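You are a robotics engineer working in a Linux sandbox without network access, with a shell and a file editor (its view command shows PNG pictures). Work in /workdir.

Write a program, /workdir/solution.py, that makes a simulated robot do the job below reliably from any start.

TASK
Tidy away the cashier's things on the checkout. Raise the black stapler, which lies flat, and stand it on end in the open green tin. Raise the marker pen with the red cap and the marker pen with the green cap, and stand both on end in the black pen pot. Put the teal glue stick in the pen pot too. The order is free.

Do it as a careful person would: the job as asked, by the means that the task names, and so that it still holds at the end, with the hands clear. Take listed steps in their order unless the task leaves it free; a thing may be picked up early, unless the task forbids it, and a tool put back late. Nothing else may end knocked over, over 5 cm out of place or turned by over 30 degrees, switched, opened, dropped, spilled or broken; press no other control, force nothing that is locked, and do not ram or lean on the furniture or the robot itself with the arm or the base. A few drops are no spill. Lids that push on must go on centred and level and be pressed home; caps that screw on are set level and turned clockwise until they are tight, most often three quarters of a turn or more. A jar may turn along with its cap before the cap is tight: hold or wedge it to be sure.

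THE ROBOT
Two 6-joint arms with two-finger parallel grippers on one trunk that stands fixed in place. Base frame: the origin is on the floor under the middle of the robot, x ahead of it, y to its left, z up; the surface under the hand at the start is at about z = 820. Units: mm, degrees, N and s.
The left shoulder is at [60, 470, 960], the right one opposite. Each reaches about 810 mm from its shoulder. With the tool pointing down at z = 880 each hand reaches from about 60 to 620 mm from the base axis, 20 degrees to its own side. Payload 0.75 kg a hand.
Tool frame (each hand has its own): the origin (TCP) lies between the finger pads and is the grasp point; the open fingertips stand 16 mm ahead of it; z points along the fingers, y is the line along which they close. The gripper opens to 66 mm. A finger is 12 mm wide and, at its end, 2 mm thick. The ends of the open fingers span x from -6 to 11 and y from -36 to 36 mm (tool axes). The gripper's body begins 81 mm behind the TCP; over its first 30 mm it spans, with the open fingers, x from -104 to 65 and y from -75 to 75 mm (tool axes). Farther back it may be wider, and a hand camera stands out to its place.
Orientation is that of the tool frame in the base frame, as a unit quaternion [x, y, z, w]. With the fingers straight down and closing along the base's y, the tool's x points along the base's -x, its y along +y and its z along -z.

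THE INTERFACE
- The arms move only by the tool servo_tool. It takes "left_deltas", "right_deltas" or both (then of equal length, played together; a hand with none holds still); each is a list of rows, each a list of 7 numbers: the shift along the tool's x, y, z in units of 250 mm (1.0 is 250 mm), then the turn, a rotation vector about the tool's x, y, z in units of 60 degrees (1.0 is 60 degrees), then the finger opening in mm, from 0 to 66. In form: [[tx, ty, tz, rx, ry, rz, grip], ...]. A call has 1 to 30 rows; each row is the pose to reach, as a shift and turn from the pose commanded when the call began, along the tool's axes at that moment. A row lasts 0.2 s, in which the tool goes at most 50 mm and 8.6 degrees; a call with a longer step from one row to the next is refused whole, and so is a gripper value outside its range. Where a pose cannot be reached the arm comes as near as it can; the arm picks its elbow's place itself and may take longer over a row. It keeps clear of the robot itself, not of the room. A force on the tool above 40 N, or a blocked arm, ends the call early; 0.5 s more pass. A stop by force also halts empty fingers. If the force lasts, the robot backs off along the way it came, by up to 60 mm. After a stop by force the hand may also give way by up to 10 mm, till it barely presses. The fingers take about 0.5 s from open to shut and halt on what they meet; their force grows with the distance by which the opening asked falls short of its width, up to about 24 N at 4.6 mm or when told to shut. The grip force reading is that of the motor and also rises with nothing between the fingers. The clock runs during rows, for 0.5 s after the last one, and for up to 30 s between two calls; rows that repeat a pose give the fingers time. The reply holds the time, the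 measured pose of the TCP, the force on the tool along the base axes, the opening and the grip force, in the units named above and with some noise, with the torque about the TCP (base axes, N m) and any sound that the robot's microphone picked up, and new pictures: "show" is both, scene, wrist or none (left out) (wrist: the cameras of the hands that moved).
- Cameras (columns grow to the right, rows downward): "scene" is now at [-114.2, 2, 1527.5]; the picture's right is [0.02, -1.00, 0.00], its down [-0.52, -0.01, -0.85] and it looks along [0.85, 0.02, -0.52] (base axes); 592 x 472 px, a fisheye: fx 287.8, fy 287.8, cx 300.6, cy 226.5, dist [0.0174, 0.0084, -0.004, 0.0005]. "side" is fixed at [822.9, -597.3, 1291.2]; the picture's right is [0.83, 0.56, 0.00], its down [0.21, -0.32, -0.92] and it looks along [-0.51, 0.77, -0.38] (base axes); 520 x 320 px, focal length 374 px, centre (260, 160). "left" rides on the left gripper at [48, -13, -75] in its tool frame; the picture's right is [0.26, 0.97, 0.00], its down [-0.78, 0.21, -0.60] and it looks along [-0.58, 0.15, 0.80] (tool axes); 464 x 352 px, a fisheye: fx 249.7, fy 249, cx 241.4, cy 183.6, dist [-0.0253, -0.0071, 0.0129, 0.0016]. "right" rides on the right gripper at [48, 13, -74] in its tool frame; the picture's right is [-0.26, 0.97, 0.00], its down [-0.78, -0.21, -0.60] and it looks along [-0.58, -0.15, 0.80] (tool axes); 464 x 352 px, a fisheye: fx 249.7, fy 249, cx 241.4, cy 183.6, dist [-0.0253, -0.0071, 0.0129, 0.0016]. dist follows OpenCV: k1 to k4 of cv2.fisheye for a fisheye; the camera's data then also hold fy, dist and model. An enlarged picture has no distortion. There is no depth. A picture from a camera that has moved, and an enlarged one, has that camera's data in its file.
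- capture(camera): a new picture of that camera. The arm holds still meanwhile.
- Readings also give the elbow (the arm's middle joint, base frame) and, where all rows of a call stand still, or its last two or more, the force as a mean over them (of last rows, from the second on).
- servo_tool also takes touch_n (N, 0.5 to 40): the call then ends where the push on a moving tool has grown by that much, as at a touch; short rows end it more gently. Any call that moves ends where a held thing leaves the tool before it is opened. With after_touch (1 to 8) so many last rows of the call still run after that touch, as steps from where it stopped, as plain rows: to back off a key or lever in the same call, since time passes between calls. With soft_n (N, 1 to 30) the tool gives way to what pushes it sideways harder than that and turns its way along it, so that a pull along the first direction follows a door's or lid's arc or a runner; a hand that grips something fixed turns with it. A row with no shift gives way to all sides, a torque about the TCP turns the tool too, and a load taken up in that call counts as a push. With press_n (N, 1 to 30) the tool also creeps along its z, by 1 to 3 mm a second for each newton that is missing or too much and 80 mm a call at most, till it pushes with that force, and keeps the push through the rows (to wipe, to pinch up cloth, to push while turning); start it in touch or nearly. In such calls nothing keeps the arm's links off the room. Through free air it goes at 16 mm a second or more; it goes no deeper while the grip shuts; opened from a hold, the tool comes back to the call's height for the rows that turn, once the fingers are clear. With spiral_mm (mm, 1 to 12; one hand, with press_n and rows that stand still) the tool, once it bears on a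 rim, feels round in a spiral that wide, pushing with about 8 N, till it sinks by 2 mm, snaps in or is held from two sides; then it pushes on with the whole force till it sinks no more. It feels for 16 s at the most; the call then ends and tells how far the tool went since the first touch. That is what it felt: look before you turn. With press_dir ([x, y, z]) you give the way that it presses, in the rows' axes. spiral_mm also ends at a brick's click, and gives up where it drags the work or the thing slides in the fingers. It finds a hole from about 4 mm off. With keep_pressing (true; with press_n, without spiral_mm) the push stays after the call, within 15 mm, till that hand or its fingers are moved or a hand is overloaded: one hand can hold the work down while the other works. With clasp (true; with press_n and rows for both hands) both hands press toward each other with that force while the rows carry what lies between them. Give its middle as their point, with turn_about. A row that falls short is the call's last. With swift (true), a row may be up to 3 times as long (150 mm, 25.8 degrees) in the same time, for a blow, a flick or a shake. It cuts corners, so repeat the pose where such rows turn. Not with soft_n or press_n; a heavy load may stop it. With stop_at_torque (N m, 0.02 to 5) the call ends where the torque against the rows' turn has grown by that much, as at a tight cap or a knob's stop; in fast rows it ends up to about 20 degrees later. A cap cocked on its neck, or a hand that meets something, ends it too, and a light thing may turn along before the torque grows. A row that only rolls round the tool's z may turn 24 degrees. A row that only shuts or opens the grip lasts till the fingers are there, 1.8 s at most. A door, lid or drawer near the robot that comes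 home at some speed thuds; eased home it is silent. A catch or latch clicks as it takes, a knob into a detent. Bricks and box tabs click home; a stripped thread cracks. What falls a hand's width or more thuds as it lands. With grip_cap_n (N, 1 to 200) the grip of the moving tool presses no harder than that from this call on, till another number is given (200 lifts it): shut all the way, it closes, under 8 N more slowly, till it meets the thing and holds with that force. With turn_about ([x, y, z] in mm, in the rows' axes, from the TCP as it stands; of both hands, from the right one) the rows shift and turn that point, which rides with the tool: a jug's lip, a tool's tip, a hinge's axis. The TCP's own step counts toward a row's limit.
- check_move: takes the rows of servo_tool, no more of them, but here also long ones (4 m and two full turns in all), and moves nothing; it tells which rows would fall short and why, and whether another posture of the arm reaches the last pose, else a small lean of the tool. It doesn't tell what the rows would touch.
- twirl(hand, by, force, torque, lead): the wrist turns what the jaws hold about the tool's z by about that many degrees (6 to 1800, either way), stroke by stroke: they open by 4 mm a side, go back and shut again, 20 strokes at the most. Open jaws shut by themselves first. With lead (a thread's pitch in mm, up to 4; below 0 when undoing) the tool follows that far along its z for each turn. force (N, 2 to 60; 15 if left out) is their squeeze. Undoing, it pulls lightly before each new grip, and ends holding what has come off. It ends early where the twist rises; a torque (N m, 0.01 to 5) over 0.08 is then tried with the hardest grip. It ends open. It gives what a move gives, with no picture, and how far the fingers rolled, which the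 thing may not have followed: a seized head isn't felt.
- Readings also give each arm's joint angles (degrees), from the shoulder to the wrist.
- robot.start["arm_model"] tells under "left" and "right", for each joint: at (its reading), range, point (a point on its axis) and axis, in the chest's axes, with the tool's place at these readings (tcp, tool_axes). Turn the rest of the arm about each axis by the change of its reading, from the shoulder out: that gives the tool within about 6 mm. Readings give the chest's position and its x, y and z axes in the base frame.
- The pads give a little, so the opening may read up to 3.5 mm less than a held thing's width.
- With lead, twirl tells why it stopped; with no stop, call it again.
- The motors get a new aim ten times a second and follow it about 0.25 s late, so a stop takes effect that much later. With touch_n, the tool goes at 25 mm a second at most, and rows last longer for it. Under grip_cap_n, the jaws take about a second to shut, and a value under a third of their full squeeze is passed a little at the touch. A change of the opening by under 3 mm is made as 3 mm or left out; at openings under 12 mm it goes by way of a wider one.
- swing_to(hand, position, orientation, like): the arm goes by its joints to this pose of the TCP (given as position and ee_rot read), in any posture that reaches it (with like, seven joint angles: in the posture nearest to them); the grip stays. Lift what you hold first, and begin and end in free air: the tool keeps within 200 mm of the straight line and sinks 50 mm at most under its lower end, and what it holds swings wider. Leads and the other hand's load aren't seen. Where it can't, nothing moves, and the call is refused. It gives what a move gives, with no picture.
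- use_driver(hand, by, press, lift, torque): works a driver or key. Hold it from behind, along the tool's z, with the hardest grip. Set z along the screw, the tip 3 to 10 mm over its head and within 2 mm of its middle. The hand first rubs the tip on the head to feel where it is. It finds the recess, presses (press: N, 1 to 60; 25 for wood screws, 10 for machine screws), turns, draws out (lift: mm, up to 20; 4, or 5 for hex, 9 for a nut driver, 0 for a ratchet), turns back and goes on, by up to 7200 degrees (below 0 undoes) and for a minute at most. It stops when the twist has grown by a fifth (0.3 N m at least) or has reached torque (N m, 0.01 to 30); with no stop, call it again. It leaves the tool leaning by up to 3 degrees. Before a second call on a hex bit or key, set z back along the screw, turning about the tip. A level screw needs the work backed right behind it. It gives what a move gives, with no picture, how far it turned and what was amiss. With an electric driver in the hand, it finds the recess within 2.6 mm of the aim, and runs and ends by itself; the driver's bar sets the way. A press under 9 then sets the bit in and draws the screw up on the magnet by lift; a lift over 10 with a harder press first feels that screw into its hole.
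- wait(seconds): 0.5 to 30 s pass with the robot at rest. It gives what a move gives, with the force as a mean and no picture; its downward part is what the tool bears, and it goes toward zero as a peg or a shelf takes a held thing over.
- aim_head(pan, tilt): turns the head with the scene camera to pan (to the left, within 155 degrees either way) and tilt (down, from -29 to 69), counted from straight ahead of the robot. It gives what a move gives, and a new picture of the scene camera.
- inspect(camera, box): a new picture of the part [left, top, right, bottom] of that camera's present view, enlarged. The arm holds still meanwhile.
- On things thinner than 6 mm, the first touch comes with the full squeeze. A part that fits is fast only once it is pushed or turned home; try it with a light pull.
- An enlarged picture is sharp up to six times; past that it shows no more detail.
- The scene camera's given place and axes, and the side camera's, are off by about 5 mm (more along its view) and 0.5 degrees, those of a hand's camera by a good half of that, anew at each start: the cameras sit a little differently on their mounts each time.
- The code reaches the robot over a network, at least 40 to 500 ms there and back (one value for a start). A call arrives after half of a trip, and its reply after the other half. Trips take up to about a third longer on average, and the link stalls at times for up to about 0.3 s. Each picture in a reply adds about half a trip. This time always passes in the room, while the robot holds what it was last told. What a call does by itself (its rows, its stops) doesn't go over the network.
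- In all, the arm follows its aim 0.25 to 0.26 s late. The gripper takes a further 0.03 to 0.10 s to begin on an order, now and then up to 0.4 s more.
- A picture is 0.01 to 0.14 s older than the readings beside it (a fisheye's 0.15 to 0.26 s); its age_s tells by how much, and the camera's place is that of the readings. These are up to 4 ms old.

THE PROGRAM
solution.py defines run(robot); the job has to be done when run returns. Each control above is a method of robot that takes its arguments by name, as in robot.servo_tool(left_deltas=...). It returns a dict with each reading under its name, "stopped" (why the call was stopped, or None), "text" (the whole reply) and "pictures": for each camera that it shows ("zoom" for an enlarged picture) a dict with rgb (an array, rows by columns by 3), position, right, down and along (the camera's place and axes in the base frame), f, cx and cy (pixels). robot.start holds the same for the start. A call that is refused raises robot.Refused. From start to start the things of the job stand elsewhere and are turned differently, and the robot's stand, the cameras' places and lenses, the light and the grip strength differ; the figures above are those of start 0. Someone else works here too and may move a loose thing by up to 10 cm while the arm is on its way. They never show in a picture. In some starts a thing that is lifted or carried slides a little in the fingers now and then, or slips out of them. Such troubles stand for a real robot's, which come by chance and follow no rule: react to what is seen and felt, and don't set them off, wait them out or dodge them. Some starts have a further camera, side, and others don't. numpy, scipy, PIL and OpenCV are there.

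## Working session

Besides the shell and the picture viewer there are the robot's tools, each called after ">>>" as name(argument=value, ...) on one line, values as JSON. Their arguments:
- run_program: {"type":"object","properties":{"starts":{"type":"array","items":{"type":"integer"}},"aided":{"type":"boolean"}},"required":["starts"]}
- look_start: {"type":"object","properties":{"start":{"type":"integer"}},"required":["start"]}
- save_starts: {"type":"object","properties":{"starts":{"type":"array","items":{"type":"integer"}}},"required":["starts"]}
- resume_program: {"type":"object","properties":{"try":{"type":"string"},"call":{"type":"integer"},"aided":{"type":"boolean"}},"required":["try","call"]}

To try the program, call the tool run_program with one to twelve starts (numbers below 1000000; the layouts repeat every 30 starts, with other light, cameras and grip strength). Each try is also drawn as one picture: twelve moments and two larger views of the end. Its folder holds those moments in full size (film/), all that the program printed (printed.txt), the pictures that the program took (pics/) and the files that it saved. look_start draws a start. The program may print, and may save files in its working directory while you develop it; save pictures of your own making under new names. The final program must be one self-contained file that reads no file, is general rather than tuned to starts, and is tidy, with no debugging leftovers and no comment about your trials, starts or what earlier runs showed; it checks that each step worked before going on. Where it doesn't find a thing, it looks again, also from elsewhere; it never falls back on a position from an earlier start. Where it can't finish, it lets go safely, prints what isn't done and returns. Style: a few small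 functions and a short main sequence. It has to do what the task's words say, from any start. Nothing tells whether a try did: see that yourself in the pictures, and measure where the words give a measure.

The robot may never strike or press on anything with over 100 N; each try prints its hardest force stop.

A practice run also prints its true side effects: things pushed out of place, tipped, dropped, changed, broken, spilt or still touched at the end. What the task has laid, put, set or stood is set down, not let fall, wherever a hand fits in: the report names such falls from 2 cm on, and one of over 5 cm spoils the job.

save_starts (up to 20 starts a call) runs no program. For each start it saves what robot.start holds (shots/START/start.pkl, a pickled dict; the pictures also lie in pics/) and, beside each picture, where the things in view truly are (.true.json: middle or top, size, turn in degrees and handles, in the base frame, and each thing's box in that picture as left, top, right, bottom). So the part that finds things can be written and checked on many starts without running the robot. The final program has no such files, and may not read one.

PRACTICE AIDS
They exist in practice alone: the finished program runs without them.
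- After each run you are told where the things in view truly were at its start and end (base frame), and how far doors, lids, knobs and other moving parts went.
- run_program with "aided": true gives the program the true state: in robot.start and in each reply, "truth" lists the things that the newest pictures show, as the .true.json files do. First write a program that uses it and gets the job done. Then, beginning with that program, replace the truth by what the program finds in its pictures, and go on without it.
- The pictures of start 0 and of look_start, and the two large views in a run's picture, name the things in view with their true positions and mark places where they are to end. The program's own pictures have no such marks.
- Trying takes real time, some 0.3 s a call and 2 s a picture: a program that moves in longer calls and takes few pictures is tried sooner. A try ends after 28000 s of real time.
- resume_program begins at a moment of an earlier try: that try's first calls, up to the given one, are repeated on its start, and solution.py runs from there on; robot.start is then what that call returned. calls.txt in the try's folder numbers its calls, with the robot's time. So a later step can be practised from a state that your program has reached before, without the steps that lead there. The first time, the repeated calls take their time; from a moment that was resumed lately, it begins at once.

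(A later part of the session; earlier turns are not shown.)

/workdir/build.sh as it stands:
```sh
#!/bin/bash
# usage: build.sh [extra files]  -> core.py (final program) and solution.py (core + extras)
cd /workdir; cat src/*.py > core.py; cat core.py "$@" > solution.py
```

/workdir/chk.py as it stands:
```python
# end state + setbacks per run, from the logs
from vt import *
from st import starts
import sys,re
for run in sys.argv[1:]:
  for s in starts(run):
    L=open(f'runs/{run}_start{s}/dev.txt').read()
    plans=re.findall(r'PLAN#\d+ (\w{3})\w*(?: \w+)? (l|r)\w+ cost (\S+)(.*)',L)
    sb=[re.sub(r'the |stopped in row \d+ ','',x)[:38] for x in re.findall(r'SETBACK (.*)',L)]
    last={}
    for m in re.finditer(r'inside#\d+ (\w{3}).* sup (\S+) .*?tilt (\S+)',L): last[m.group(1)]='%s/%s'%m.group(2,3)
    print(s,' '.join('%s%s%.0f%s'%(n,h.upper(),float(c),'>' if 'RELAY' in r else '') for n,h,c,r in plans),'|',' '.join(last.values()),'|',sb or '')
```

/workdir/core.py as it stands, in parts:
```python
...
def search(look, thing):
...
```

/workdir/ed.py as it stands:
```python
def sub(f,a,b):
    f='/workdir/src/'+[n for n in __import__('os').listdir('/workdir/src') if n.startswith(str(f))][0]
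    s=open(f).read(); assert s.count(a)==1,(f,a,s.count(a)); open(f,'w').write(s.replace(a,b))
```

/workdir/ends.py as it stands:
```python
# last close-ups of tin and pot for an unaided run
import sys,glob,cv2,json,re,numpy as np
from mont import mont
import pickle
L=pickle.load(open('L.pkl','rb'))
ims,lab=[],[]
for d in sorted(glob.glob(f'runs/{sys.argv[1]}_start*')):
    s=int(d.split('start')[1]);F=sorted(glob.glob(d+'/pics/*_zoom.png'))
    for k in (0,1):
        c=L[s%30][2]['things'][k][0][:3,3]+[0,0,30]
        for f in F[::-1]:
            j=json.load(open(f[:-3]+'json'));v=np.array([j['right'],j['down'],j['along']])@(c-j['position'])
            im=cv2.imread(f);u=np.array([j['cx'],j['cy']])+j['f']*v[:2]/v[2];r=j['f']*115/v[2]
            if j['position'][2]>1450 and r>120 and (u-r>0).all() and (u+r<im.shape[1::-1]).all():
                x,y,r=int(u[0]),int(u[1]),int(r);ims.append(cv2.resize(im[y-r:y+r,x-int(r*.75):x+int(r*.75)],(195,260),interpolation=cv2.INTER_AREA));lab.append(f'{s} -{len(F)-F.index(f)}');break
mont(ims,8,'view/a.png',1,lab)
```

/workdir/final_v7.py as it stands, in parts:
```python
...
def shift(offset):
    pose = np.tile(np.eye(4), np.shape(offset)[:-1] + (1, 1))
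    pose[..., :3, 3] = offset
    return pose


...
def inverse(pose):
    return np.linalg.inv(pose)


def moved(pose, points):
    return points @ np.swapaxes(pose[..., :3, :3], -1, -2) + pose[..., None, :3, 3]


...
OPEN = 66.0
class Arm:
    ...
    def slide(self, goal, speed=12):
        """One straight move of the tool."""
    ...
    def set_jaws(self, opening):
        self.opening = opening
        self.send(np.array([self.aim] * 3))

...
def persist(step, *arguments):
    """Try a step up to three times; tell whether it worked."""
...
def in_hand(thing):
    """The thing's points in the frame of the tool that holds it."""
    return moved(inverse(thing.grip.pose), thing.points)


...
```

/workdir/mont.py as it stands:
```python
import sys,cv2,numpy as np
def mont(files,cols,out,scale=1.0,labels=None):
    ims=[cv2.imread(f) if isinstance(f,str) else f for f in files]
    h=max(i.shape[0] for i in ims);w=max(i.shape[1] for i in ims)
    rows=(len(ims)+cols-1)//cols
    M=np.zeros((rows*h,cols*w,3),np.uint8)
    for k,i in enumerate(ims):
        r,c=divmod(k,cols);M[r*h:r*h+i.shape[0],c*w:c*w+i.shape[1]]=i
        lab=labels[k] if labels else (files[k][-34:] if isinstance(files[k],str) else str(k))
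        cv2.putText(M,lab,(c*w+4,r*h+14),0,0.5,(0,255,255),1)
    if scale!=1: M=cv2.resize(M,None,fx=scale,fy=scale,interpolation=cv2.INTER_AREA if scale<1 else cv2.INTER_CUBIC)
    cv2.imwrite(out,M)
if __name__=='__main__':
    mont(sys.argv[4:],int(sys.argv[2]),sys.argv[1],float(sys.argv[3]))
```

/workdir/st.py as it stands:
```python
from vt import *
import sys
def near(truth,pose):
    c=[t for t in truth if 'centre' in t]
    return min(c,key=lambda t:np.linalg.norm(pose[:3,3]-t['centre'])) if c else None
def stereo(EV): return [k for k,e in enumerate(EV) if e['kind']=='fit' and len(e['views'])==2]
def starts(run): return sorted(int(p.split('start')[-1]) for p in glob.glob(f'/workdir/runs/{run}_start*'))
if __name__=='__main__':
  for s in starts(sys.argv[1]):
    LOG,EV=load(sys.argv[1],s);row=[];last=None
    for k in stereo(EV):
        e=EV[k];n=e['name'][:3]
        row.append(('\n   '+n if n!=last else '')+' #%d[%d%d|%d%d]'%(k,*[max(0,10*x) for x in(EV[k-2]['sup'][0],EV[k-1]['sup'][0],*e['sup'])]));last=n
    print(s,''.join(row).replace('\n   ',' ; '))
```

```bash
cd /workdir && cat > /tmp/e3.py <<'EOF'
import sys; sys.path.insert(0,'/workdir')
from ed import sub
sub(50,'''    def settle(self''','''    def back_off(self):
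        self.slide(shift(20 * Z) @ self.pose @ shift(-30 * Z))

    def settle(self''')
sub(70,"persist(arm.slide, shift(20 * Z) @ arm.pose @ shift(-30 * Z))","persist(arm.back_off)")
sub(70,'''def insert(cell, plan):''','''def release(arm, thing):
    """Open just enough to let go. The fingers draw back from the stapler, so that they cannot hook under its hinge."""
    arm.set_jaws(min(1.25 * arm.width + 7, OPEN))
    thing.pose, thing.stowed = arm.pose @ inverse(thing.grip.pose), True
    if not thing.round:
        persist(arm.back_off)


def insert(cell, plan):''')
sub(70,'''        pose = arm.pose @ inverse(thing.grip.pose)
        if moved(pose, thing.points)[:, 2].min() >''','''        if moved(arm.pose, in_hand(thing))[:, 2].min() >''')
sub(70,'''        arm.set_jaws(min(1.25 * arm.width + 7, OPEN))
        thing.pose, thing.stowed = pose, True
''','''        release(arm, thing)
''')
EOF
python3 /tmp/e3.py && awk 'length>120{print FILENAME": "FNR}' src/*.py; ./build.sh devwrap.py && python3 -c "import solution" && echo ok
```

```text
ok
```

>>> run_program(starts=[7032,7040,192,222,205,209], aided=true)

```text
start 7032: the program ran to its end; ended at 621 s after 342 calls; force stops 0; side effects: none; picture: runs/030_start7032/film.png
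truly, at the start (base frame, mm): stapler middle [359.0, 62.0, 836.0], turned 24.0 degrees; grounds tin top [654.0, -76.0, 824.0], turned -130.0 degrees; marker pen middle [414.0, 280.0, 829.0], turned 109.0 degrees; pot of pens top [329.0, -69.0, 824.0], turned 31.0 degrees; marker pen middle [449.0, -145.0, 829.0], turned 63.0 degrees; glue stick middle [380.0, -377.0, 868.0], turned 154.0 degrees; stapler arm middle [360.0, 62.0, 861.0], turned to -0.0 degrees (shut 0.0, open 9.0); pen pot middle [329.0, -69.0, 869.0], turned 31.0 degrees; pepper sauce bottle middle [590.0, -373.0, 902.0], turned -95.0 degrees
truly, at the end (base frame, mm): stapler middle [659.0, -62.0, 927.0], turned -95.0 degrees; grounds tin top [654.0, -76.0, 824.0], turned -130.0 degrees; marker pen middle [307.0, -73.0, 892.0], turned -61.0 degrees; pot of pens top [327.0, -65.0, 824.0], turned 26.0 degrees; marker pen middle [315.0, -87.0, 891.0], turned 30.0 degrees; glue stick middle [330.0, -66.0, 873.0], turned -148.0 degrees; food tin middle [518.0, -618.0, 875.0], turned -75.0 degrees; tea box middle [550.0, -490.0, 860.0], turned -83.0 degrees; pepper sauce bottle middle [590.0, -373.0, 902.0], turned -95.0 degrees; food tin middle [529.0, -719.0, 875.0], turned -95.0 degrees; snowman figure middle [681.0, 505.0, 987.0], turned -5.0 degrees
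truly, parts that move: stapler arm turns from 0 (shut) to 9 (open) degrees: -0 at the start, -0 to 1.6 on the way, -0 at the end; checkout first door turns from 0 (shut) to 100 (open) degrees: 0 at the start, 0 to 0 on the way, 0 at the end; checkout second drawer slides from 0 (shut) to 640 (open) mm: 0 at the start, 0 to 0 on the way, 0 at the end
Setback: the stapler is not where it was.

start 7040: the program ran to its end; ended at 396 s after 243 calls; force stops 0; side effects: none; picture: runs/030_start7040/film.png
truly, at the start (base frame, mm): stapler middle [462.0, 69.0, 836.0], turned 76.0 degrees; marker pen middle [308.0, 167.0, 829.0], turned -135.0 degrees; pot of pens top [409.0, -79.0, 824.0], turned -107.0 degrees; marker pen middle [440.0, -270.0, 829.0], turned 61.0 degrees; glue stick middle [552.0, -260.0, 868.0], turned 99.0 degrees; pen pot middle [409.0, -79.0, 869.0], turned -107.0 degrees; stapler arm middle [462.0, 70.0, 861.0], turned to -0.0 degrees (shut 0.0, open 9.0); coffee tin middle [586.0, -54.0, 875.0], turned 162.0 degrees
truly, at the end (base frame, mm): stapler middle [583.0, -51.0, 926.0], turned -141.0 degrees; marker pen middle [401.0, -76.0, 891.0], turned -76.0 degrees; pot of pens top [409.0, -77.0, 824.0], turned -107.0 degrees; marker pen middle [416.0, -92.0, 891.0], turned 114.0 degrees; glue stick middle [421.0, -58.0, 872.0], turned 135.0 degrees; snowman figure middle [609.0, 492.0, 987.0], turned 3.0 degrees; shoe polish jar middle [577.0, 372.0, 857.0], turned 3.0 degrees
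truly, parts that move: stapler arm turns from 0 (shut) to 9 (open) degrees: -0 at the start, -0 to -0 on the way, -0 at the end; checkout first door turns from 0 (shut) to 100 (open) degrees: 0 at the start, 0 to 0 on the way, 0 at the end; checkout second drawer slides from 0 (shut) to 640 (open) mm: 0 at the start, 0 to 0 on the way, 0 at the end

start 192: the program ran to its end; ended at 354 s after 225 calls; force stops 0; side effects: none; picture: runs/030_start192/film.png
truly, at the start (base frame, mm): stapler middle [359.0, 62.0, 836.0], turned 24.0 degrees; grounds tin top [654.0, -76.0, 824.0], turned -130.0 degrees; marker pen middle [414.0, 280.0, 829.0], turned 109.0 degrees; pot of pens top [329.0, -69.0, 824.0], turned 31.0 degrees; marker pen middle [449.0, -145.0, 829.0], turned 63.0 degrees; glue stick middle [380.0, -377.0, 868.0], turned 154.0 degrees; stapler arm middle [360.0, 62.0, 861.0], turned to -0.0 degrees (shut 0.0, open 9.0); pen pot middle [329.0, -69.0, 869.0], turned 31.0 degrees; pepper sauce bottle middle [590.0, -373.0, 902.0], turned -95.0 degrees; coffee tin middle [654.0, -76.0, 875.0], turned -130.0 degrees
truly, at the end (base frame, mm): stapler middle [672.0, -65.0, 926.0], turned -165.0 degrees; grounds tin top [657.0, -75.0, 824.0], turned -129.0 degrees; marker pen middle [314.0, -78.0, 892.0], turned -100.0 degrees; pot of pens top [332.0, -71.0, 824.0], turned 32.0 degrees; marker pen middle [343.0, -81.0, 891.0], turned 129.0 degrees; glue stick middle [333.0, -48.0, 872.0], turned 178.0 degrees; food tin middle [518.0, -618.0, 875.0], turned -75.0 degrees; tea box middle [550.0, -490.0, 860.0], turned -83.0 degrees; pepper sauce bottle middle [590.0, -373.0, 902.0], turned -95.0 degrees; food tin middle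 [529.0, -719.0, 875.0], turned -95.0 degrees; snowman figure middle [681.0, 505.0, 987.0], turned -5.0 degrees
truly, parts that move: stapler arm turns from 0 (shut) to 9 (open) degrees: -0 at the start, -0 to -0 on the way, -0 at the end; checkout second drawer slides from 0 (shut) to 640 (open) mm: 0 at the start, 0 to 0 on the way, 0 at the end; checkout first door turns from 0 (shut) to 100 (open) degrees: 0 at the start, 0 to 0 on the way, 0 at the end
Setback: the stapler is not where it was.

start 222: the program ran to its end; ended at 406 s after 258 calls; force stops 0; side effects: none; picture: runs/030_start222/film.png
truly, at the start (base frame, mm): stapler middle [359.0, 62.0, 836.0], turned 24.0 degrees; marker pen middle [414.0, 280.0, 829.0], turned 109.0 degrees; pot of pens top [329.0, -69.0, 824.0], turned 31.0 degrees; marker pen middle [449.0, -145.0, 829.0], turned 63.0 degrees; glue stick middle [380.0, -377.0, 868.0], turned 154.0 degrees; stapler arm middle [360.0, 63.0, 861.0], turned to -0.0 degrees (shut 0.0, open 9.0); pen pot middle [329.0, -69.0, 869.0], turned 31.0 degrees; pepper sauce bottle middle [590.0, -373.0, 902.0], turned -95.0 degrees; coffee tin middle [654.0, -76.0, 875.0], turned -130.0 degrees
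truly, at the end (base frame, mm): stapler middle [673.0, -66.0, 926.0], turned -150.0 degrees; marker pen middle [344.0, -66.0, 891.0], turned -108.0 degrees; pot of pens top [327.0, -69.0, 824.0], turned 32.0 degrees; marker pen middle [320.0, -82.0, 891.0], turned 124.0 degrees; glue stick middle [316.0, -49.0, 872.0], turned 170.0 degrees; food tin middle [519.0, -618.0, 875.0], turned -75.0 degrees; tea box middle [550.0, -490.0, 860.0], turned -83.0 degrees; pepper sauce bottle middle [590.0, -373.0, 902.0], turned -95.0 degrees; food tin middle [530.0, -719.0, 875.0], turned -95.0 degrees; snowman figure middle [681.0, 505.0, 987.0], turned -5.0 degrees
truly, parts that move: stapler arm turns from 0 (shut) to 9 (open) degrees: -0 at the start, -0 to 1.4 on the way, -0 at the end; checkout first door turns from 0 (shut) to 100 (open) degrees: 0 at the start, 0 to 0 on the way, 0 at the end; checkout second drawer slides from 0 (shut) to 640 (open) mm: 0 at the start, 0 to 0 on the way, 0 at the end
Setback: the stapler is not where it was.

start 205: the program ran to its end; ended at 409 s after 265 calls; force stops 0; side effects: none; picture: runs/030_start205/film.png
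truly, at the start (base frame, mm): stapler middle [405.0, 47.0, 836.0], turned 75.0 degrees; marker pen middle [301.0, 217.0, 829.0], turned 98.0 degrees; pot of pens top [299.0, -55.0, 824.0], turned -62.0 degrees; marker pen middle [475.0, -240.0, 829.0], turned -20.0 degrees; glue stick middle [481.0, -350.0, 868.0], turned -83.0 degrees; stapler arm middle [405.0, 48.0, 861.0], turned to -0.0 degrees (shut 0.0, open 9.0); pen pot middle [299.0, -55.0, 869.0], turned -62.0 degrees; pepper sauce bottle middle [587.0, -364.0, 902.0], turned -90.0 degrees; coffee tin middle [630.0, -43.0, 875.0], turned 149.0 degrees
truly, at the end (base frame, mm): stapler middle [623.0, -29.0, 926.0], turned -22.0 degrees; marker pen middle [267.0, -69.0, 893.0], turned -74.0 degrees; pot of pens top [294.0, -62.0, 824.0], turned -63.0 degrees; marker pen middle [313.0, -62.0, 889.0], turned -105.0 degrees; glue stick middle [290.0, -63.0, 872.0], turned 41.0 degrees; snowman figure middle [604.0, 519.0, 987.0], turned 0.0 degrees; tea box middle [556.0, -484.0, 860.0], turned -78.0 degrees; food tin middle [536.0, -614.0, 875.0], turned -70.0 degrees; shoe polish jar middle [566.0, 401.0, 857.0], turned 0.0 degrees; pepper sauce bottle middle [587.0, -364.0, 902.0], turned -90.0 degrees
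truly, parts that move: stapler arm turns from 0 (shut) to 9 (open) degrees: -0 at the start, -0 to -0 on the way, -0 at the end; checkout first door turns from 0 (shut) to 100 (open) degrees: 0 at the start, 0 to 0 on the way, 0 at the end; checkout second drawer slides from 0 (shut) to 640 (open) mm: 0 at the start, 0 to 0 on the way, 0 at the end
Setback: the green marker stops short of the floor.

start 209: the program ran to its end; ended at 360 s after 248 calls; force stops 0; side effects: none; picture: runs/030_start209/film.png
truly, at the start (base frame, mm): stapler middle [359.0, 101.0, 836.0], turned 109.0 degrees; marker pen middle [489.0, 272.0, 829.0], turned 12.0 degrees; pot of pens top [426.0, -85.0, 824.0], turned 171.0 degrees; marker pen middle [597.0, -243.0, 829.0], turned 170.0 degrees; glue stick middle [462.0, -199.0, 868.0], turned 115.0 degrees; stapler arm middle [359.0, 102.0, 861.0], turned to -0.0 degrees (shut 0.0, open 9.0); pen pot middle [426.0, -85.0, 869.0], turned 171.0 degrees; pepper sauce bottle middle [605.0, -350.0, 902.0], turned -95.0 degrees; tea box middle [564.0, -467.0, 860.0], turned -83.0 degrees
truly, at the end (base frame, mm): stapler middle [674.0, -81.0, 927.0], turned -128.0 degrees; grounds tin top [671.0, -98.0, 824.0], turned 36.0 degrees; marker pen middle [405.0, -87.0, 892.0], turned -110.0 degrees; pot of pens top [424.0, -85.0, 824.0], turned 170.0 degrees; marker pen middle [440.0, -101.0, 892.0], turned -56.0 degrees; glue stick middle [428.0, -63.0, 872.0], turned 126.0 degrees; food tin middle [533.0, -595.0, 875.0], turned -75.0 degrees; tea box middle [564.0, -467.0, 860.0], turned -83.0 degrees; pepper sauce bottle middle [605.0, -350.0, 902.0], turned -95.0 degrees; food tin middle [544.0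, -696.0, 875.0], turned -95.0 degrees
truly, parts that move: stapler arm turns from 0 (shut) to 9 (open) degrees: -0 at the start, -0 to -0 on the way, -0 at the end; checkout second drawer slides from 0 (shut) to 640 (open) mm: 0 at the start, 0 to 0 on the way, 0 at the end; checkout first door turns from 0 (shut) to 100 (open) degrees: 0 at the start, 0 to 0 on the way, 0 at the end
Setback: the red marker is not where it was.
```

```bash
cd /workdir; cp -r src src_v8; python3 chk.py 030; grep -h "inside#.*glue" runs/030_start7032/dev.txt runs/030_start205/dev.txt | cut -c1-150; grep -h "find#.*green tin" runs/030_start7040/dev.txt | cut -c1-150 | sed -n '1p;$p'
```

```text
192 staL34> staR34 gluR4 redR2 greL2 | 0.72/85 0.69/0 0.42/90 0.59/90 | ['stapler is not where it was']
205 staL18> staR9 gluR5 redR1 greL16 | 0.52/90 0.27/31 0.33/78 0.77/85 | ['green marker stops short of floor']
209 staR12 gluR3 redR1 redR5 greL2 | 0.46/92 0.75/86 0.65/0 0.73/90 | ['red marker is not where it was']
222 staL26> staL32> staR19 gluR3 redR2 greL2 | 0.71/84 0.69/0 0.65/90 0.64/90 | ['stapler is not where it was']
7032 staL26> staR18 staL29> staR22> staR8 gluR4 redR2 greL6 | 0.66/87 0.26/27 0.39/95 0.68/90 | ['stapler is not where it was']
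7040 staL11> staR4 gluR3 redR2 greL1 | 0.58/97 0.69/0 0.54/90 0.80/90 | 
 427.0 c227   inside#91 glue stick x [-4.   0.7  9.1] sup 0.74 err [23.1 -0.4  0.6] tilt 0 yaw -168.0
 507.8 c274   inside#112 glue stick x [-4.   0.5  9.1] sup 0.73 err [22.6  0.2  0.7] tilt 0 yaw -168.0
 595.0 c325   inside#137 glue stick x [-1.3  0.1  9.9] sup 0.26 err [-2.  -3.1 -0.5] tilt 27 yaw -148.0
 220.9 c139   inside#58 glue stick x [-4.1  0.8  9.1] sup 0.86 err [22.9  1.3  0.5] tilt 0 yaw 40.0
 291.6 c187   inside#79 glue stick x [-4.3  1.3  8.9] sup 0.85 err [23.2 -0.3  0.5] tilt 0 yaw 40.0
 387.3 c248   inside#116 glue stick x [-1.6 -0.3  9.9] sup 0.27 err [ 7.4 15.5  0.5] tilt 31 yaw 41.0
   5.4 c5   find#0 green tin [586.2 -57.4 874.9] d [ 1.2 -4.4 -0.1] x [ 0.  0. 10.] sup 0.82 
 388.7 c237   find#98 green tin [587.  -57.5 875. ] d [ 0.6 -0.5 -0.1] x [ 0.  0. 10.] sup 0.62 
```

```bash
cd /workdir; python3 ends.py 030; python3 -c "
import cv2;im=cv2.imread('view/a.png');import numpy as np
cv2.imwrite('view/a.png',np.hstack([im[r*260:r*260+260,c*195:c*195+195] for r,c in [(0,2),(0,3),(1,0),(1,1),(1,2),(1,3)]]))"
```

```text
(no output)
```

View /workdir/view/a.png

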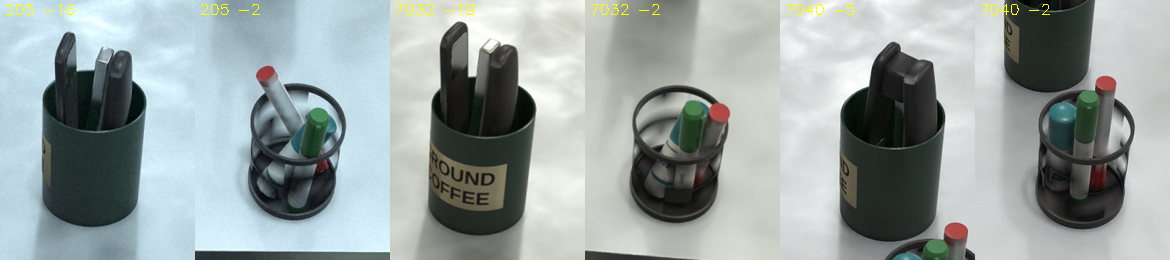

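```bash
cd /workdir; cat > fp.py <<'EOF'
# supports of counter sightings of things that are already stowed (all false), against the inside sighting just before
import re,glob,collections
R=collections.defaultdict(list);I=collections.defaultdict(list)
for f in sorted(glob.glob('runs/0[23][0-9]_start*/dev.txt')):
    if '023_start102' in f: continue
    ins={}
    for l in open(f):
        if m:=re.search(r'inside#\d+ (\w+).* sup (\S+)',l):
            s=float(m.group(2))-0.1*(m.group(1)=='stapler' and f<'runs/024');ins[m.group(1)]=s;I[m.group(1)].append(round(s,2))
        if (m:=re.search(r'find#\d+ (stapler|glue|red|green m).* sup (\S+)',l)) and (n:=m.group(1).split()[0]) in ins:
            R[n].append((float(m.group(2)),round(ins[n]+.25,2),f[5:-8].replace('_start',':')))
for n in I: print(n,'inside lowest',sorted(I[n])[:6],'of',len(I[n]),'\n   false',len(R[n]),sorted(R[n])[::-1][:5])
EOF
python3 fp.py
```

```text
stapler inside lowest [-0.1, 0.44, 0.45, 0.45, 0.46, 0.46] of 285 
   false 0 []
glue inside lowest [0.11, 0.25, 0.26, 0.27, 0.3, 0.31] of 225 
   false 64 [(0.4, 0.65, '023:112'), (0.4, 0.64, '023:112'), (0.39, 0.65, '023:112'), (0.39, 0.64, '023:112'), (0.37, 0.65, '023:112')]
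red inside lowest [0.05, 0.06, 0.06, 0.06, 0.06, 0.06] of 152 
   false 84 [(0.84, 0.3, '024:178'), (0.83, 0.31, '021:118'), (0.82, 0.31, '021:118'), (0.82, 0.31, '020:59'), (0.81, 0.31, '030:209')]
green inside lowest [0.32, 0.34, 0.36, 0.39, 0.39, 0.39] of 70 
   false 24 [(0.49, 0.64, '023:138'), (0.48, 0.64, '023:94'), (0.48, 0.59, '021:87'), (0.47, 0.64, '023:94'), (0.47, 0.57, '022:113')]
```

```bash
cd /workdir; sed -i 's/ in ins:$/ in ins and ins[n]>0.2:/' fp.py; python3 fp.py | sed -n 6p; ./build.sh; cmp core.py solution.py && python3 -c "import solution" && cp solution.py final_v8.py && echo built
```

```text
   false 71 [(0.69, 0.55, '024:153'), (0.68, 0.55, '024:153'), (0.61, 0.55, '024:153'), (0.56, 0.55, '024:153'), (0.54, 0.55, '024:153')]
built
```

>>> run_program(starts=[51013,51017,51018,51026,51004,51012,51020,51002,51005,51014,51022,51007], aided=false)

```text
start 51013: the program ran to its end; ended at 532 s after 355 calls; force stops 0; side effects: none; picture: runs/031_start51013/film.png
truly, at the start (base frame, mm): stapler middle [420.0, 57.0, 836.0], turned 18.0 degrees; marker pen middle [487.0, 221.0, 829.0], turned 36.0 degrees; pot of pens top [422.0, -67.0, 824.0], turned -67.0 degrees; marker pen middle [546.0, -272.0, 829.0], turned -78.0 degrees; glue stick middle [411.0, -235.0, 868.0], turned 33.0 degrees; stapler arm middle [421.0, 57.0, 861.0], turned to -0.0 degrees (shut 0.0, open 9.0); pen pot middle [422.0, -67.0, 869.0], turned -67.0 degrees; coffee tin middle [620.0, -121.0, 875.0], turned 22.0 degrees; pepper sauce bottle middle [612.0, -388.0, 902.0], turned -95.0 degrees
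truly, at the end (base frame, mm): stapler middle [640.0, -114.0, 926.0], turned -178.0 degrees; marker pen middle [440.0, -75.0, 892.0], turned -169.0 degrees; pot of pens top [420.0, -68.0, 824.0], turned -67.0 degrees; marker pen middle [410.0, -71.0, 891.0], turned 152.0 degrees; glue stick middle [422.0, -45.0, 872.0], turned 26.0 degrees; tea box middle [572.0, -505.0, 860.0], turned -83.0 degrees; food tin middle [541.0, -633.0, 875.0], turned -75.0 degrees; pepper sauce bottle middle [612.0, -388.0, 902.0], turned -95.0 degrees
truly, parts that move: stapler arm turns from 0 (shut) to 9 (open) degrees: -0 at the start, -0 to -0 on the way, -0 at the end; checkout second drawer slides from 0 (shut) to 640 (open) mm: 0 at the start, 0 to 0 on the way, 0 at the end; checkout first door turns from 0 (shut) to 100 (open) degrees: 0 at the start, 0 to 0 on the way, 0 at the end
Setback: stopped in row 7 (right hand): the held thing left the tool.
Setback: the green marker is not where it was.

start 51017: the program ran to its end; ended at 314 s after 219 calls; force stops 0; side effects: none; picture: runs/031_start51017/film.png
truly, at the start (base frame, mm): stapler middle [331.0, 169.0, 836.0], turned 173.0 degrees; marker pen middle [370.0, 296.0, 829.0], turned 124.0 degrees; pot of pens top [383.0, 66.0, 824.0], turned -93.0 degrees; marker pen middle [458.0, -41.0, 829.0], turned 12.0 degrees; glue stick middle [414.0, -215.0, 868.0], turned 179.0 degrees; stapler arm middle [329.0, 169.0, 861.0], turned to -0.0 degrees (shut 0.0, open 9.0); pen pot middle [383.0, 66.0, 869.0], turned -93.0 degrees; pepper sauce bottle middle [577.0, -276.0, 902.0], turned -91.0 degrees; coffee tin middle [630.0, 41.0, 875.0], turned -85.0 degrees
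truly, at the end (base frame, mm): stapler middle [637.0, 42.0, 926.0], turned 72.0 degrees; marker pen middle [352.0, 68.0, 892.0], turned -39.0 degrees; pot of pens top [377.0, 67.0, 824.0], turned -93.0 degrees; marker pen middle [376.0, 54.0, 892.0], turned 67.0 degrees; glue stick middle [378.0, 85.0, 872.0], turned -170.0 degrees; food tin middle [523.0, -525.0, 875.0], turned -71.0 degrees; snowman figure middle [604.0, 607.0, 987.0], turned -1.0 degrees; tea box middle [545.0, -396.0, 860.0], turned -79.0 degrees; shoe polish jar middle [564.0, 489.0, 857.0], turned -1.0 degrees; food tin middle [542.0, -626.0, 875.0], turned -91.0 degrees; pepper sauce bottle middle [577.0, -276.0, 902.0], turned -91.0 degrees
truly, parts that move: stapler arm turns from 0 (shut) to 9 (open) degrees: -0 at the start, -0 to -0 on the way, -0 at the end; checkout first door turns from 0 (shut) to 100 (open) degrees: 0 at the start, 0 to 0 on the way, 0 at the end; checkout second drawer slides from 0 (shut) to 640 (open) mm: 0 at the start, 0 to 0 on the way, 0 at the end

start 51018: the program ran to its end; ended at 303 s after 207 calls; force stops 0; side effects: none; picture: runs/031_start51018/film.png
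truly, at the start (base frame, mm): stapler middle [332.0, 85.0, 836.0], turned -139.0 degrees; marker pen middle [376.0, 322.0, 829.0], turned 23.0 degrees; pot of pens top [349.0, -139.0, 824.0], turned 0.0 degrees; marker pen middle [632.0, -180.0, 829.0], turned 13.0 degrees; glue stick middle [515.0, -192.0, 868.0], turned -170.0 degrees; stapler arm middle [330.0, 84.0, 861.0], turned to -0.0 degrees (shut 0.0, open 9.0); pen pot middle [349.0, -139.0, 869.0], turned 0.0 degrees; coffee tin middle [458.0, -59.0, 875.0], turned 88.0 degrees; pepper sauce bottle middle [606.0, -330.0, 902.0], turned -92.0 degrees
truly, at the end (base frame, mm): stapler middle [472.0, -52.0, 925.0], turned -21.0 degrees; grounds tin top [458.0, -59.0, 824.0], turned 88.0 degrees; marker pen middle [329.0, -139.0, 892.0], turned -81.0 degrees; pot of pens top [346.0, -137.0, 824.0], turned -1.0 degrees; marker pen middle [343.0, -161.0, 892.0], turned 83.0 degrees; glue stick middle [345.0, -114.0, 872.0], turned -116.0 degrees; food tin middle [547.0, -578.0, 875.0], turned -72.0 degrees; tea box middle [572.0, -449.0, 860.0], turned -80.0 degrees; snowman figure middle [653.0, 552.0, 987.0], turned -2.0 degrees; pen pot middle [346.0, -137.0, 869.0], turned -1.0 degrees; pepper sauce bottle middle [606.0, -330.0, 902.0], turned -92.0 degrees; food tin middle [563.0, -679.0, 875.0], turned -92.0 degrees; shoe polish jar middle [610.0, 436.0, 857.0], turned -2.0 degrees
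truly, parts that move: stapler arm turns from 0 (shut) to 9 (open) degrees: -0 at the start, -0 to -0 on the way, -0 at the end; checkout second drawer slides from 0 (shut) to 640 (open) mm: 0 at the start, 0 to 0 on the way, 0 at the end; checkout first door turns from 0 (shut) to 100 (open) degrees: 0 at the start, 0 to 0 on the way, 0 at the end

start 51026: the program ran to its end; ended at 400 s after 242 calls; force stops 0; side effects: none; picture: runs/031_start51026/film.png
truly, at the start (base frame, mm): stapler middle [447.0, 30.0, 836.0], turned 145.0 degrees; marker pen middle [332.0, 201.0, 829.0], turned -176.0 degrees; pot of pens top [329.0, -122.0, 824.0], turned -158.0 degrees; marker pen middle [506.0, -163.0, 829.0], turned -154.0 degrees; glue stick middle [468.0, -353.0, 868.0], turned 75.0 degrees; pen pot middle [329.0, -122.0, 869.0], turned -158.0 degrees; stapler arm middle [445.0, 31.0, 861.0], turned to -0.0 degrees (shut 0.0, open 9.0); pepper sauce bottle middle [593.0, -436.0, 902.0], turned -91.0 degrees; coffee tin middle [650.0, -197.0, 875.0], turned 104.0 degrees; tea box middle [561.0, -555.0, 860.0], turned -79.0 degrees
truly, at the end (base frame, mm): stapler middle [665.0, -188.0, 925.0], turned -10.0 degrees; marker pen middle [343.0, -115.0, 892.0], turned -140.0 degrees; pot of pens top [329.0, -122.0, 824.0], turned -158.0 degrees; marker pen middle [327.0, -146.0, 892.0], turned -115.0 degrees; glue stick middle [315.0, -105.0, 872.0], turned 161.0 degrees; snowman figure middle [621.0, 447.0, 987.0], turned -1.0 degrees; pepper sauce bottle middle [593.0, -436.0, 902.0], turned -91.0 degrees; tea box middle [561.0, -555.0, 860.0], turned -79.0 degrees; food tin middle [539.0, -685.0, 875.0], turned -71.0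 degrees; pen pot middle [329.0, -122.0, 869.0], turned -158.0 degrees; shoe polish jar middle [581.0, 330.0, 857.0], turned -1.0 degrees
truly, parts that move: stapler arm turns from 0 (shut) to 9 (open) degrees: -0 at the start, -0 to 1.9 on the way, -0 at the end; checkout first door turns from 0 (shut) to 100 (open) degrees: 0 at the start, 0 to 0 on the way, 0 at the end; checkout second drawer slides from 0 (shut) to 640 (open) mm: 0 at the start, 0 to 0 on the way, 0 at the end

start 51004: the program ran to its end; ended at 307 s after 217 calls; force stops 0; side effects: none; picture: runs/031_start51004/film.png
truly, at the start (base frame, mm): stapler middle [405.0, 280.0, 836.0], turned 112.0 degrees; grounds tin top [631.0, 86.0, 824.0], turned -58.0 degrees; marker pen middle [302.0, 301.0, 829.0], turned -73.0 degrees; pot of pens top [395.0, 83.0, 824.0], turned -79.0 degrees; marker pen middle [497.0, -49.0, 829.0], turned 6.0 degrees; glue stick middle [454.0, -144.0, 868.0], turned 97.0 degrees; stapler arm middle [404.0, 281.0, 861.0], turned to -0.0 degrees (shut 0.0, open 9.0); pen pot middle [395.0, 83.0, 869.0], turned -79.0 degrees; coffee tin middle [631.0, 86.0, 875.0], turned -58.0 degrees; pepper sauce bottle middle [619.0, -201.0, 902.0], turned -87.0 degrees; produce bag roll middle [681.0, 353.0, 856.0], turned 41.0 degrees
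truly, at the end (base frame, mm): stapler middle [630.0, 84.0, 925.0], turned 139.0 degrees; marker pen middle [374.0, 77.0, 892.0], turned -21.0 degrees; pot of pens top [393.0, 81.0, 824.0], turned -79.0 degrees; marker pen middle [407.0, 87.0, 889.0], turned -121.0 degrees; glue stick middle [390.0, 97.0, 872.0], turned 109.0 degrees; food tin middle [580.0, -453.0, 875.0], turned -68.0 degrees; shoe polish jar middle [559.0, 562.0, 857.0], turned 3.0 degrees; snowman figure middle [592.0, 682.0, 987.0], turned 3.0 degrees; food tin middle [604.0, -552.0, 875.0], turned -87.0 degrees
truly, parts that move: stapler arm turns from 0 (shut) to 9 (open) degrees: -0 at the start, -0 to -0 on the way, -0 at the end; checkout first door turns from 0 (shut) to 100 (open) degrees: 0 at the start, 0 to 0 on the way, 0 at the end; checkout second drawer slides from 0 (shut) to 640 (open) mm: 0 at the start, 0 to 0 on the way, 0 at the end

start 51012: the program ran to its end; ended at 492 s after 283 calls; force stops 0; side effects: none; picture: runs/031_start51012/film.png
truly, at the start (base frame, mm): stapler middle [359.0, 62.0, 836.0], turned 24.0 degrees; marker pen middle [414.0, 280.0, 829.0], turned 109.0 degrees; pot of pens top [329.0, -69.0, 824.0], turned 31.0 degrees; marker pen middle [449.0, -145.0, 829.0], turned 63.0 degrees; glue stick middle [380.0, -377.0, 868.0], turned 154.0 degrees; stapler arm middle [360.0, 62.0, 861.0], turned to -0.0 degrees (shut 0.0, open 9.0); pen pot middle [329.0, -69.0, 869.0], turned 31.0 degrees; pepper sauce bottle middle [590.0, -373.0, 902.0], turned -95.0 degrees
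truly, at the end (base frame, mm): stapler middle [649.0, -63.0, 927.0], turned -23.0 degrees; marker pen middle [313.0, -77.0, 891.0], turned -97.0 degrees; pot of pens top [329.0, -69.0, 824.0], turned 31.0 degrees; marker pen middle [339.0, -82.0, 891.0], turned 116.0 degrees; glue stick middle [324.0, -46.0, 872.0], turned 164.0 degrees; food tin middle [518.0, -618.0, 875.0], turned -75.0 degrees; tea box middle [550.0, -490.0, 860.0], turned -83.0 degrees; pepper sauce bottle middle [590.0, -373.0, 902.0], turned -95.0 degrees; food tin middle [529.0, -719.0, 875.0], turned -95.0 degrees; snowman figure middle [681.0, 505.0, 987.0], turned -5.0 degrees
truly, parts that move: stapler arm turns from 0 (shut) to 9 (open) degrees: -0 at the start, -0 to -0 on the way, -0 at the end; checkout second drawer slides from 0 (shut) to 640 (open) mm: 0 at the start, 0 to 0 on the way, 0 at the end; checkout first door turns from 0 (shut) to 100 (open) degrees: 0 at the start, 0 to 0 on the way, 0 at the end
Setback: stopped in row 5 (right hand): the held thing left the tool.
Setback: the stapler is not where it was.
Setback: stopped in row 6 (right hand): the held thing left the tool.

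start 51020: the program ran to its end; ended at 352 s after 240 calls; force stops 0; side effects: none; picture: runs/031_start51020/film.png
truly, at the start (base frame, mm): stapler middle [462.0, 69.0, 836.0], turned 76.0 degrees; grounds tin top [586.0, -54.0, 824.0], turned 162.0 degrees; marker pen middle [308.0, 167.0, 829.0], turned -135.0 degrees; pot of pens top [409.0, -79.0, 824.0], turned -107.0 degrees; marker pen middle [440.0, -270.0, 829.0], turned 61.0 degrees; glue stick middle [552.0, -260.0, 868.0], turned 99.0 degrees; pen pot middle [409.0, -79.0, 869.0], turned -107.0 degrees; stapler arm middle [462.0, 70.0, 861.0], turned to -0.0 degrees (shut 0.0, open 9.0); coffee tin middle [586.0, -54.0, 875.0], turned 162.0 degrees
truly, at the end (base frame, mm): stapler middle [575.0, -42.0, 924.0], turned 175.0 degrees; grounds tin top [586.0, -54.0, 824.0], turned 163.0 degrees; marker pen middle [423.0, -93.0, 892.0], turned -41.0 degrees; pot of pens top [408.0, -77.0, 824.0], turned -108.0 degrees; marker pen middle [392.0, -82.0, 891.0], turned 78.0 degrees; glue stick middle [410.0, -54.0, 872.0], turned 155.0 degrees; snowman figure middle [609.0, 492.0, 987.0], turned 3.0 degrees; shoe polish jar middle [577.0, 372.0, 857.0], turned 3.0 degrees; tea box middle [618.0, -512.0, 860.0], turned -75.0 degrees
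truly, parts that move: stapler arm turns from 0 (shut) to 9 (open) degrees: -0 at the start, -0 to -0 on the way, -0 at the end; checkout first door turns from 0 (shut) to 100 (open) degrees: 0 at the start, 0 to 0 on the way, 0 at the end; checkout second drawer slides from 0 (shut) to 640 (open) mm: 0 at the start, 0 to 0 on the way, 0 at the end

start 51002: the program ran to its end; ended at 342 s after 206 calls; force stops 0; side effects: none; picture: runs/031_start51002/film.png
truly, at the start (base frame, mm): stapler middle [396.0, 14.0, 836.0], turned 166.0 degrees; grounds tin top [703.0, -170.0, 824.0], turned -148.0 degrees; marker pen middle [312.0, 169.0, 829.0], turned 124.0 degrees; pot of pens top [435.0, -174.0, 824.0], turned -55.0 degrees; marker pen middle [562.0, -170.0, 829.0], turned -70.0 degrees; glue stick middle [591.0, -434.0, 868.0], turned 28.0 degrees; stapler arm middle [394.0, 14.0, 861.0], turned to -0.0 degrees (shut 0.0, open 9.0); pen pot middle [435.0, -174.0, 869.0], turned -55.0 degrees; pepper sauce bottle middle [686.0, -433.0, 902.0], turned -84.0 degrees; tea box middle [670.0, -555.0, 860.0], turned -72.0 degrees; coffee tin middle [703.0, -170.0, 875.0], turned -148.0 degrees
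truly, at the end (base frame, mm): stapler middle [711.0, -153.0, 925.0], turned 63.0 degrees; grounds tin top [703.0, -170.0, 824.0], turned -148.0 degrees; marker pen middle [456.0, -170.0, 892.0], turned 49.0 degrees; pot of pens top [438.0, -171.0, 824.0], turned -57.0 degrees; marker pen middle [431.0, -183.0, 891.0], turned 90.0 degrees; glue stick middle [434.0, -148.0, 872.0], turned 155.0 degrees; snowman figure middle [601.0, 446.0, 987.0], turned 6.0 degrees; pen pot middle [438.0, -171.0, 869.0], turned -57.0 degrees; shoe polish jar middle [576.0, 325.0, 857.0], turned 6.0 degrees
truly, parts that move: stapler arm turns from 0 (shut) to 9 (open) degrees: -0 at the start, -0 to -0 on the way, -0 at the end; checkout first door turns from 0 (shut) to 100 (open) degrees: 0 at the start, 0 to 0 on the way, 0 at the end; checkout second drawer slides from 0 (shut) to 640 (open) mm: 0 at the start, 0 to 0 on the way, 0 at the end

start 51005: the program ran to its end; ended at 381 s after 222 calls; force stops 0; side effects: none; picture: runs/031_start51005/film.png
truly, at the start (base frame, mm): stapler middle [346.0, 103.0, 836.0], turned -144.0 degrees; marker pen middle [293.0, 330.0, 829.0], turned 81.0 degrees; pot of pens top [270.0, -156.0, 824.0], turned -177.0 degrees; marker pen middle [558.0, -154.0, 829.0], turned 110.0 degrees; glue stick middle [438.0, -230.0, 868.0], turned -75.0 degrees; pen pot middle [270.0, -156.0, 869.0], turned -177.0 degrees; stapler arm middle [345.0, 102.0, 861.0], turned to -0.0 degrees (shut 0.0, open 9.0); coffee tin middle [617.0, -4.0, 875.0], turned -157.0 degrees; pepper sauce bottle middle [581.0, -309.0, 902.0], turned -91.0 degrees
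truly, at the end (base frame, mm): stapler middle [635.0, -16.0, 926.0], turned 153.0 degrees; marker pen middle [272.0, -162.0, 891.0], turned -119.0 degrees; pot of pens top [270.0, -154.0, 824.0], turned -175.0 degrees; marker pen middle [246.0, -155.0, 892.0], turned 178.0 degrees; glue stick middle [270.0, -130.0, 872.0], turned -38.0 degrees; food tin middle [529.0, -558.0, 875.0], turned -71.0 degrees; snowman figure middle [602.0, 574.0, 987.0], turned -1.0 degrees; tea box middle [550.0, -428.0, 860.0], turned -79.0 degrees; shoe polish jar middle [563.0, 457.0, 857.0], turned -1.0 degrees; pen pot middle [270.0, -154.0, 869.0], turned -175.0 degrees; food tin middle [548.0, -658.0, 875.0], turned -91.0 degrees; pepper sauce bottle middle [581.0, -309.0, 902.0], turned -91.0 degrees
truly, parts that move: stapler arm turns from 0 (shut) to 9 (open) degrees: -0 at the start, -0 to -0 on the way, -0 at the end; checkout first door turns from 0 (shut) to 100 (open) degrees: 0 at the start, 0 to 0 on the way, 0 at the end; checkout second drawer slides from 0 (shut) to 640 (open) mm: 0 at the start, 0 to 0 on the way, 0 at the end

start 51014: the program ran to its end; ended at 471 s after 316 calls; force stops 0; side effects: none; picture: runs/031_start51014/film.png
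truly, at the start (base frame, mm): stapler middle [415.0, -125.0, 836.0], turned 46.0 degrees; marker pen middle [419.0, 96.0, 829.0], turned 16.0 degrees; pot of pens top [367.0, -326.0, 824.0], turned 9.0 degrees; marker pen middle [612.0, -414.0, 829.0], turned 151.0 degrees; glue stick middle [546.0, -587.0, 868.0], turned 113.0 degrees; pen pot middle [367.0, -326.0, 869.0], turned 9.0 degrees; snowman figure middle [594.0, 310.0, 987.0], turned 7.0 degrees; stapler arm middle [416.0, -124.0, 861.0], turned to -0.0 degrees (shut 0.0, open 9.0)
truly, at the end (base frame, mm): stapler middle [710.0, -259.0, 926.0], turned -88.0 degrees; marker pen middle [352.0, -333.0, 891.0], turned 107.0 degrees; pot of pens top [367.0, -325.0, 824.0], turned 9.0 degrees; marker pen middle [379.0, -329.0, 891.0], turned 65.0 degrees; glue stick middle [363.0, -302.0, 872.0], turned -42.0 degrees; pen pot middle [367.0, -325.0, 869.0], turned 9.0 degrees; snowman figure middle [594.0, 310.0, 987.0], turned 7.0 degrees
truly, parts that move: stapler arm turns from 0 (shut) to 9 (open) degrees: -0 at the start, -0 to 0.1 on the way, -0 at the end; checkout first door turns from 0 (shut) to 100 (open) degrees: 0 at the start, 0 to 0 on the way, 0 at the end; checkout second drawer slides from 0 (shut) to 640 (open) mm: 0 at the start, 0 to 0 on the way, 0 at the end
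Setback: stopped in row 6 (right hand): the held thing left the tool.
Setback: the glue stick is not where it was.
Setback: stopped in row 6 (right hand): the held thing left the tool.
Setback: the red marker has slipped out.
Setback: the red marker has slipped out.

start 51022: the program ran to its end; ended at 364 s after 259 calls; force stops 0; side effects: none; picture: runs/031_start51022/film.png
truly, at the start (base frame, mm): stapler middle [411.0, 58.0, 836.0], turned 106.0 degrees; marker pen middle [574.0, 293.0, 829.0], turned 97.0 degrees; pot of pens top [447.0, -84.0, 824.0], turned 95.0 degrees; marker pen middle [631.0, -247.0, 829.0], turned 116.0 degrees; glue stick middle [467.0, -342.0, 868.0], turned 169.0 degrees; stapler arm middle [411.0, 60.0, 861.0], turned to -0.0 degrees (shut 0.0, open 9.0); pen pot middle [447.0, -84.0, 869.0], turned 95.0 degrees; coffee tin middle [609.0, -70.0, 875.0], turned 154.0 degrees
truly, at the end (base frame, mm): stapler middle [609.0, -52.0, 926.0], turned -75.0 degrees; marker pen middle [462.0, -97.0, 892.0], turned 11.0 degrees; pot of pens top [449.0, -86.0, 824.0], turned 97.0 degrees; marker pen middle [429.0, -95.0, 892.0], turned -167.0 degrees; glue stick middle [454.0, -69.0, 872.0], turned -173.0 degrees
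truly, parts that move: stapler arm turns from 0 (shut) to 9 (open) degrees: -0 at the start, -0 to -0 on the way, -0 at the end; checkout first door turns from 0 (shut) to 100 (open) degrees: 0 at the start, 0 to 0 on the way, 0 at the end; checkout second drawer slides from 0 (shut) to 640 (open) mm: 0 at the start, 0 to 0 on the way, 0 at the end

start 51007: the program ran to its end; ended at 684 s after 417 calls; force stops 1, the hardest at 40 N; side effects: none; picture: runs/031_start51007/film.png
truly, at the start (base frame, mm): stapler middle [529.0, 84.0, 836.0], turned 29.0 degrees; grounds tin top [678.0, 100.0, 824.0], turned 3.0 degrees; marker pen middle [390.0, 362.0, 829.0], turned -171.0 degrees; pot of pens top [451.0, -72.0, 824.0], turned -170.0 degrees; marker pen middle [649.0, -70.0, 829.0], turned 21.0 degrees; glue stick middle [548.0, -245.0, 868.0], turned 14.0 degrees; pen pot middle [451.0, -72.0, 869.0], turned -170.0 degrees; snowman figure middle [643.0, 640.0, 987.0], turned 3.0 degrees; stapler arm middle [531.0, 85.0, 861.0], turned to -0.0 degrees (shut 0.0, open 9.0); shoe polish jar middle [611.0, 520.0, 857.0], turned 3.0 degrees
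truly, at the end (base frame, mm): stapler middle [677.0, 90.0, 928.0], turned 34.0 degrees; grounds tin top [680.0, 97.0, 824.0], turned 3.0 degrees; marker pen middle [447.0, -83.0, 891.0], turned -118.0 degrees; pot of pens top [449.0, -70.0, 824.0], turned -168.0 degrees; marker pen middle [443.0, -56.0, 891.0], turned -77.0 degrees; glue stick middle [470.0, -60.0, 872.0], turned 26.0 degrees; snowman figure middle [643.0, 640.0, 987.0], turned 3.0 degrees; shoe polish jar middle [611.0, 520.0, 857.0], turned 3.0 degrees
truly, parts that move: stapler arm turns from 0 (shut) to 9 (open) degrees: -0 at the start, -0 to 0.3 on the way, -0 at the end; checkout second drawer slides from 0 (shut) to 640 (open) mm: 0 at the start, 0 to 0 on the way, 0 at the end; checkout first door turns from 0 (shut) to 100 (open) degrees: 0 at the start, 0 to 0 on the way, 0 at the end
Setback: the stapler cannot go in as it is held.
Setback: the stapler cannot go in as it is held.
Setback: the stapler cannot go in as it is held.
Setback: stopped in row 2 (left hand): the force on the tool passed its limit at 40 N (the readings are from after the stop).
Setback: stopped in row 4 (right hand): the held thing left the tool.
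Setback: the red marker has slipped out.
Setback: the red marker has slipped out.
Setback: stopped in row 7 (left hand): the held thing left the tool.
Setback: the green marker has slipped out.
Setback: the green marker has slipped out.
```

```bash
cd /workdir; cmp solution.py final_v8.py && cmp solution.py runs/031_start51007/solution.py && echo "solution.py = version of run 031"; grep -n "open(\|pickle\|truth\|DEV" solution.py; grep -c "held thing left" runs/031_start*/printed.txt; grep "SETBACK\|red marker" runs/024_start153/dev.txt | grep -A12 "held thing" | cut -c1-170; sed "s/if '023_start102' in f/if '023_start102' in f or '024_start153' in f/" fp.py > /tmp/fp2.py; python3 /tmp/fp2.py | sed -n 6p; python3 ends.py 031
```

```text
solution.py = version of run 031
runs/031_start51002/printed.txt:0
runs/031_start51004/printed.txt:0
runs/031_start51005/printed.txt:0
runs/031_start51007/printed.txt:2
runs/031_start51012/printed.txt:2
runs/031_start51013/printed.txt:1
runs/031_start51014/printed.txt:2
runs/031_start51017/printed.txt:0
runs/031_start51018/printed.txt:0
runs/031_start51020/printed.txt:0
runs/031_start51022/printed.txt:0
runs/031_start51026/printed.txt:0
 207.2 c141 SETBACK stopped in row 7 (right hand): the held thing left the tool
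 207.2 c141 SETBACK the red marker has slipped out
 207.2 c141 SETBACK the red marker has slipped out
 214.3 c149   find#76 red marker [460.8 -62.  829. ] d [-57.9  -5.4   0.1] x [-4.3 -9.   0. ] sup 0.56 err [-8.2  1.   1. ] tilt 162 yaw -115.0
 214.3 c151   find#77 red marker [461.7 -61.1 828.9] d [ 2.7 -1.1 -0.1] x [-4.4 -9.   0. ] sup 0.61 err [-7.3  1.9  0.9] tilt 162 yaw -115.0
 214.3 c152   find#78 red marker [ 581. -255.  829.] d [-39. -62.   0.] x [ 7.5  6.6 -0. ] sup 0.25 err [ 112. -192.    1.] tilt 162 yaw -115.0
 214.3 c153   find#79 red marker [461.  -61.7 829. ] d [44.  75.3 -0. ] x [-4.3 -9.   0. ] sup 0.54 err [-8.   1.3  1. ] tilt 162 yaw -115.0
 214.3 c154   find#80 red marker [ 495.1 -140.1  829. ] d [-82.9 115.9  -0. ] x [ 9.1 -4.2 -0. ] sup 0.24 err [ 26.1 -77.1   1. ] tilt 162 yaw -115.0
 214.3 c155   inside#81 red marker x [-0.2 -1.7 -9.9] sup 0.16 err [-96.4  45.1  63.6] tilt 162 yaw -115.0
 214.3 c157 PLAN#83 red marker right cost 5.1 e+1 s47 t35 A r8 y0 [255.  16.  23. 120.  -1.] 6.4s
 236.8 c159   fit#84 red marker d [10.2 -1.4  9.2] rot [-0.5  0.4 -2.5] sup [0.76] err [ 2.9  0.5 10.1] tilt 162 yaw -115.0
 238.6 c161   fit#85 red marker d [ 0.4 -2.7 -2.2] rot [ 0.2  0.  -0.3] sup [0.76] err [ 3.2 -2.2  7.9] tilt 162 yaw -115.0
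 260.4 c180   fit#89 red marker d [-8.7  1.  -5.3] rot [-0.5 -3.9 -2.5] sup [0.63, 0.65] err [-9.1  1.5  2.8] tilt 88 yaw -141.0
   false 64 [(0.38, 0.6, '023:128'), (0.37, 0.67, '030:192'), (0.37, 0.63, '021:72'), (0.37, 0.59, '021:84'), (0.37, 0.59, '021:84')]
```

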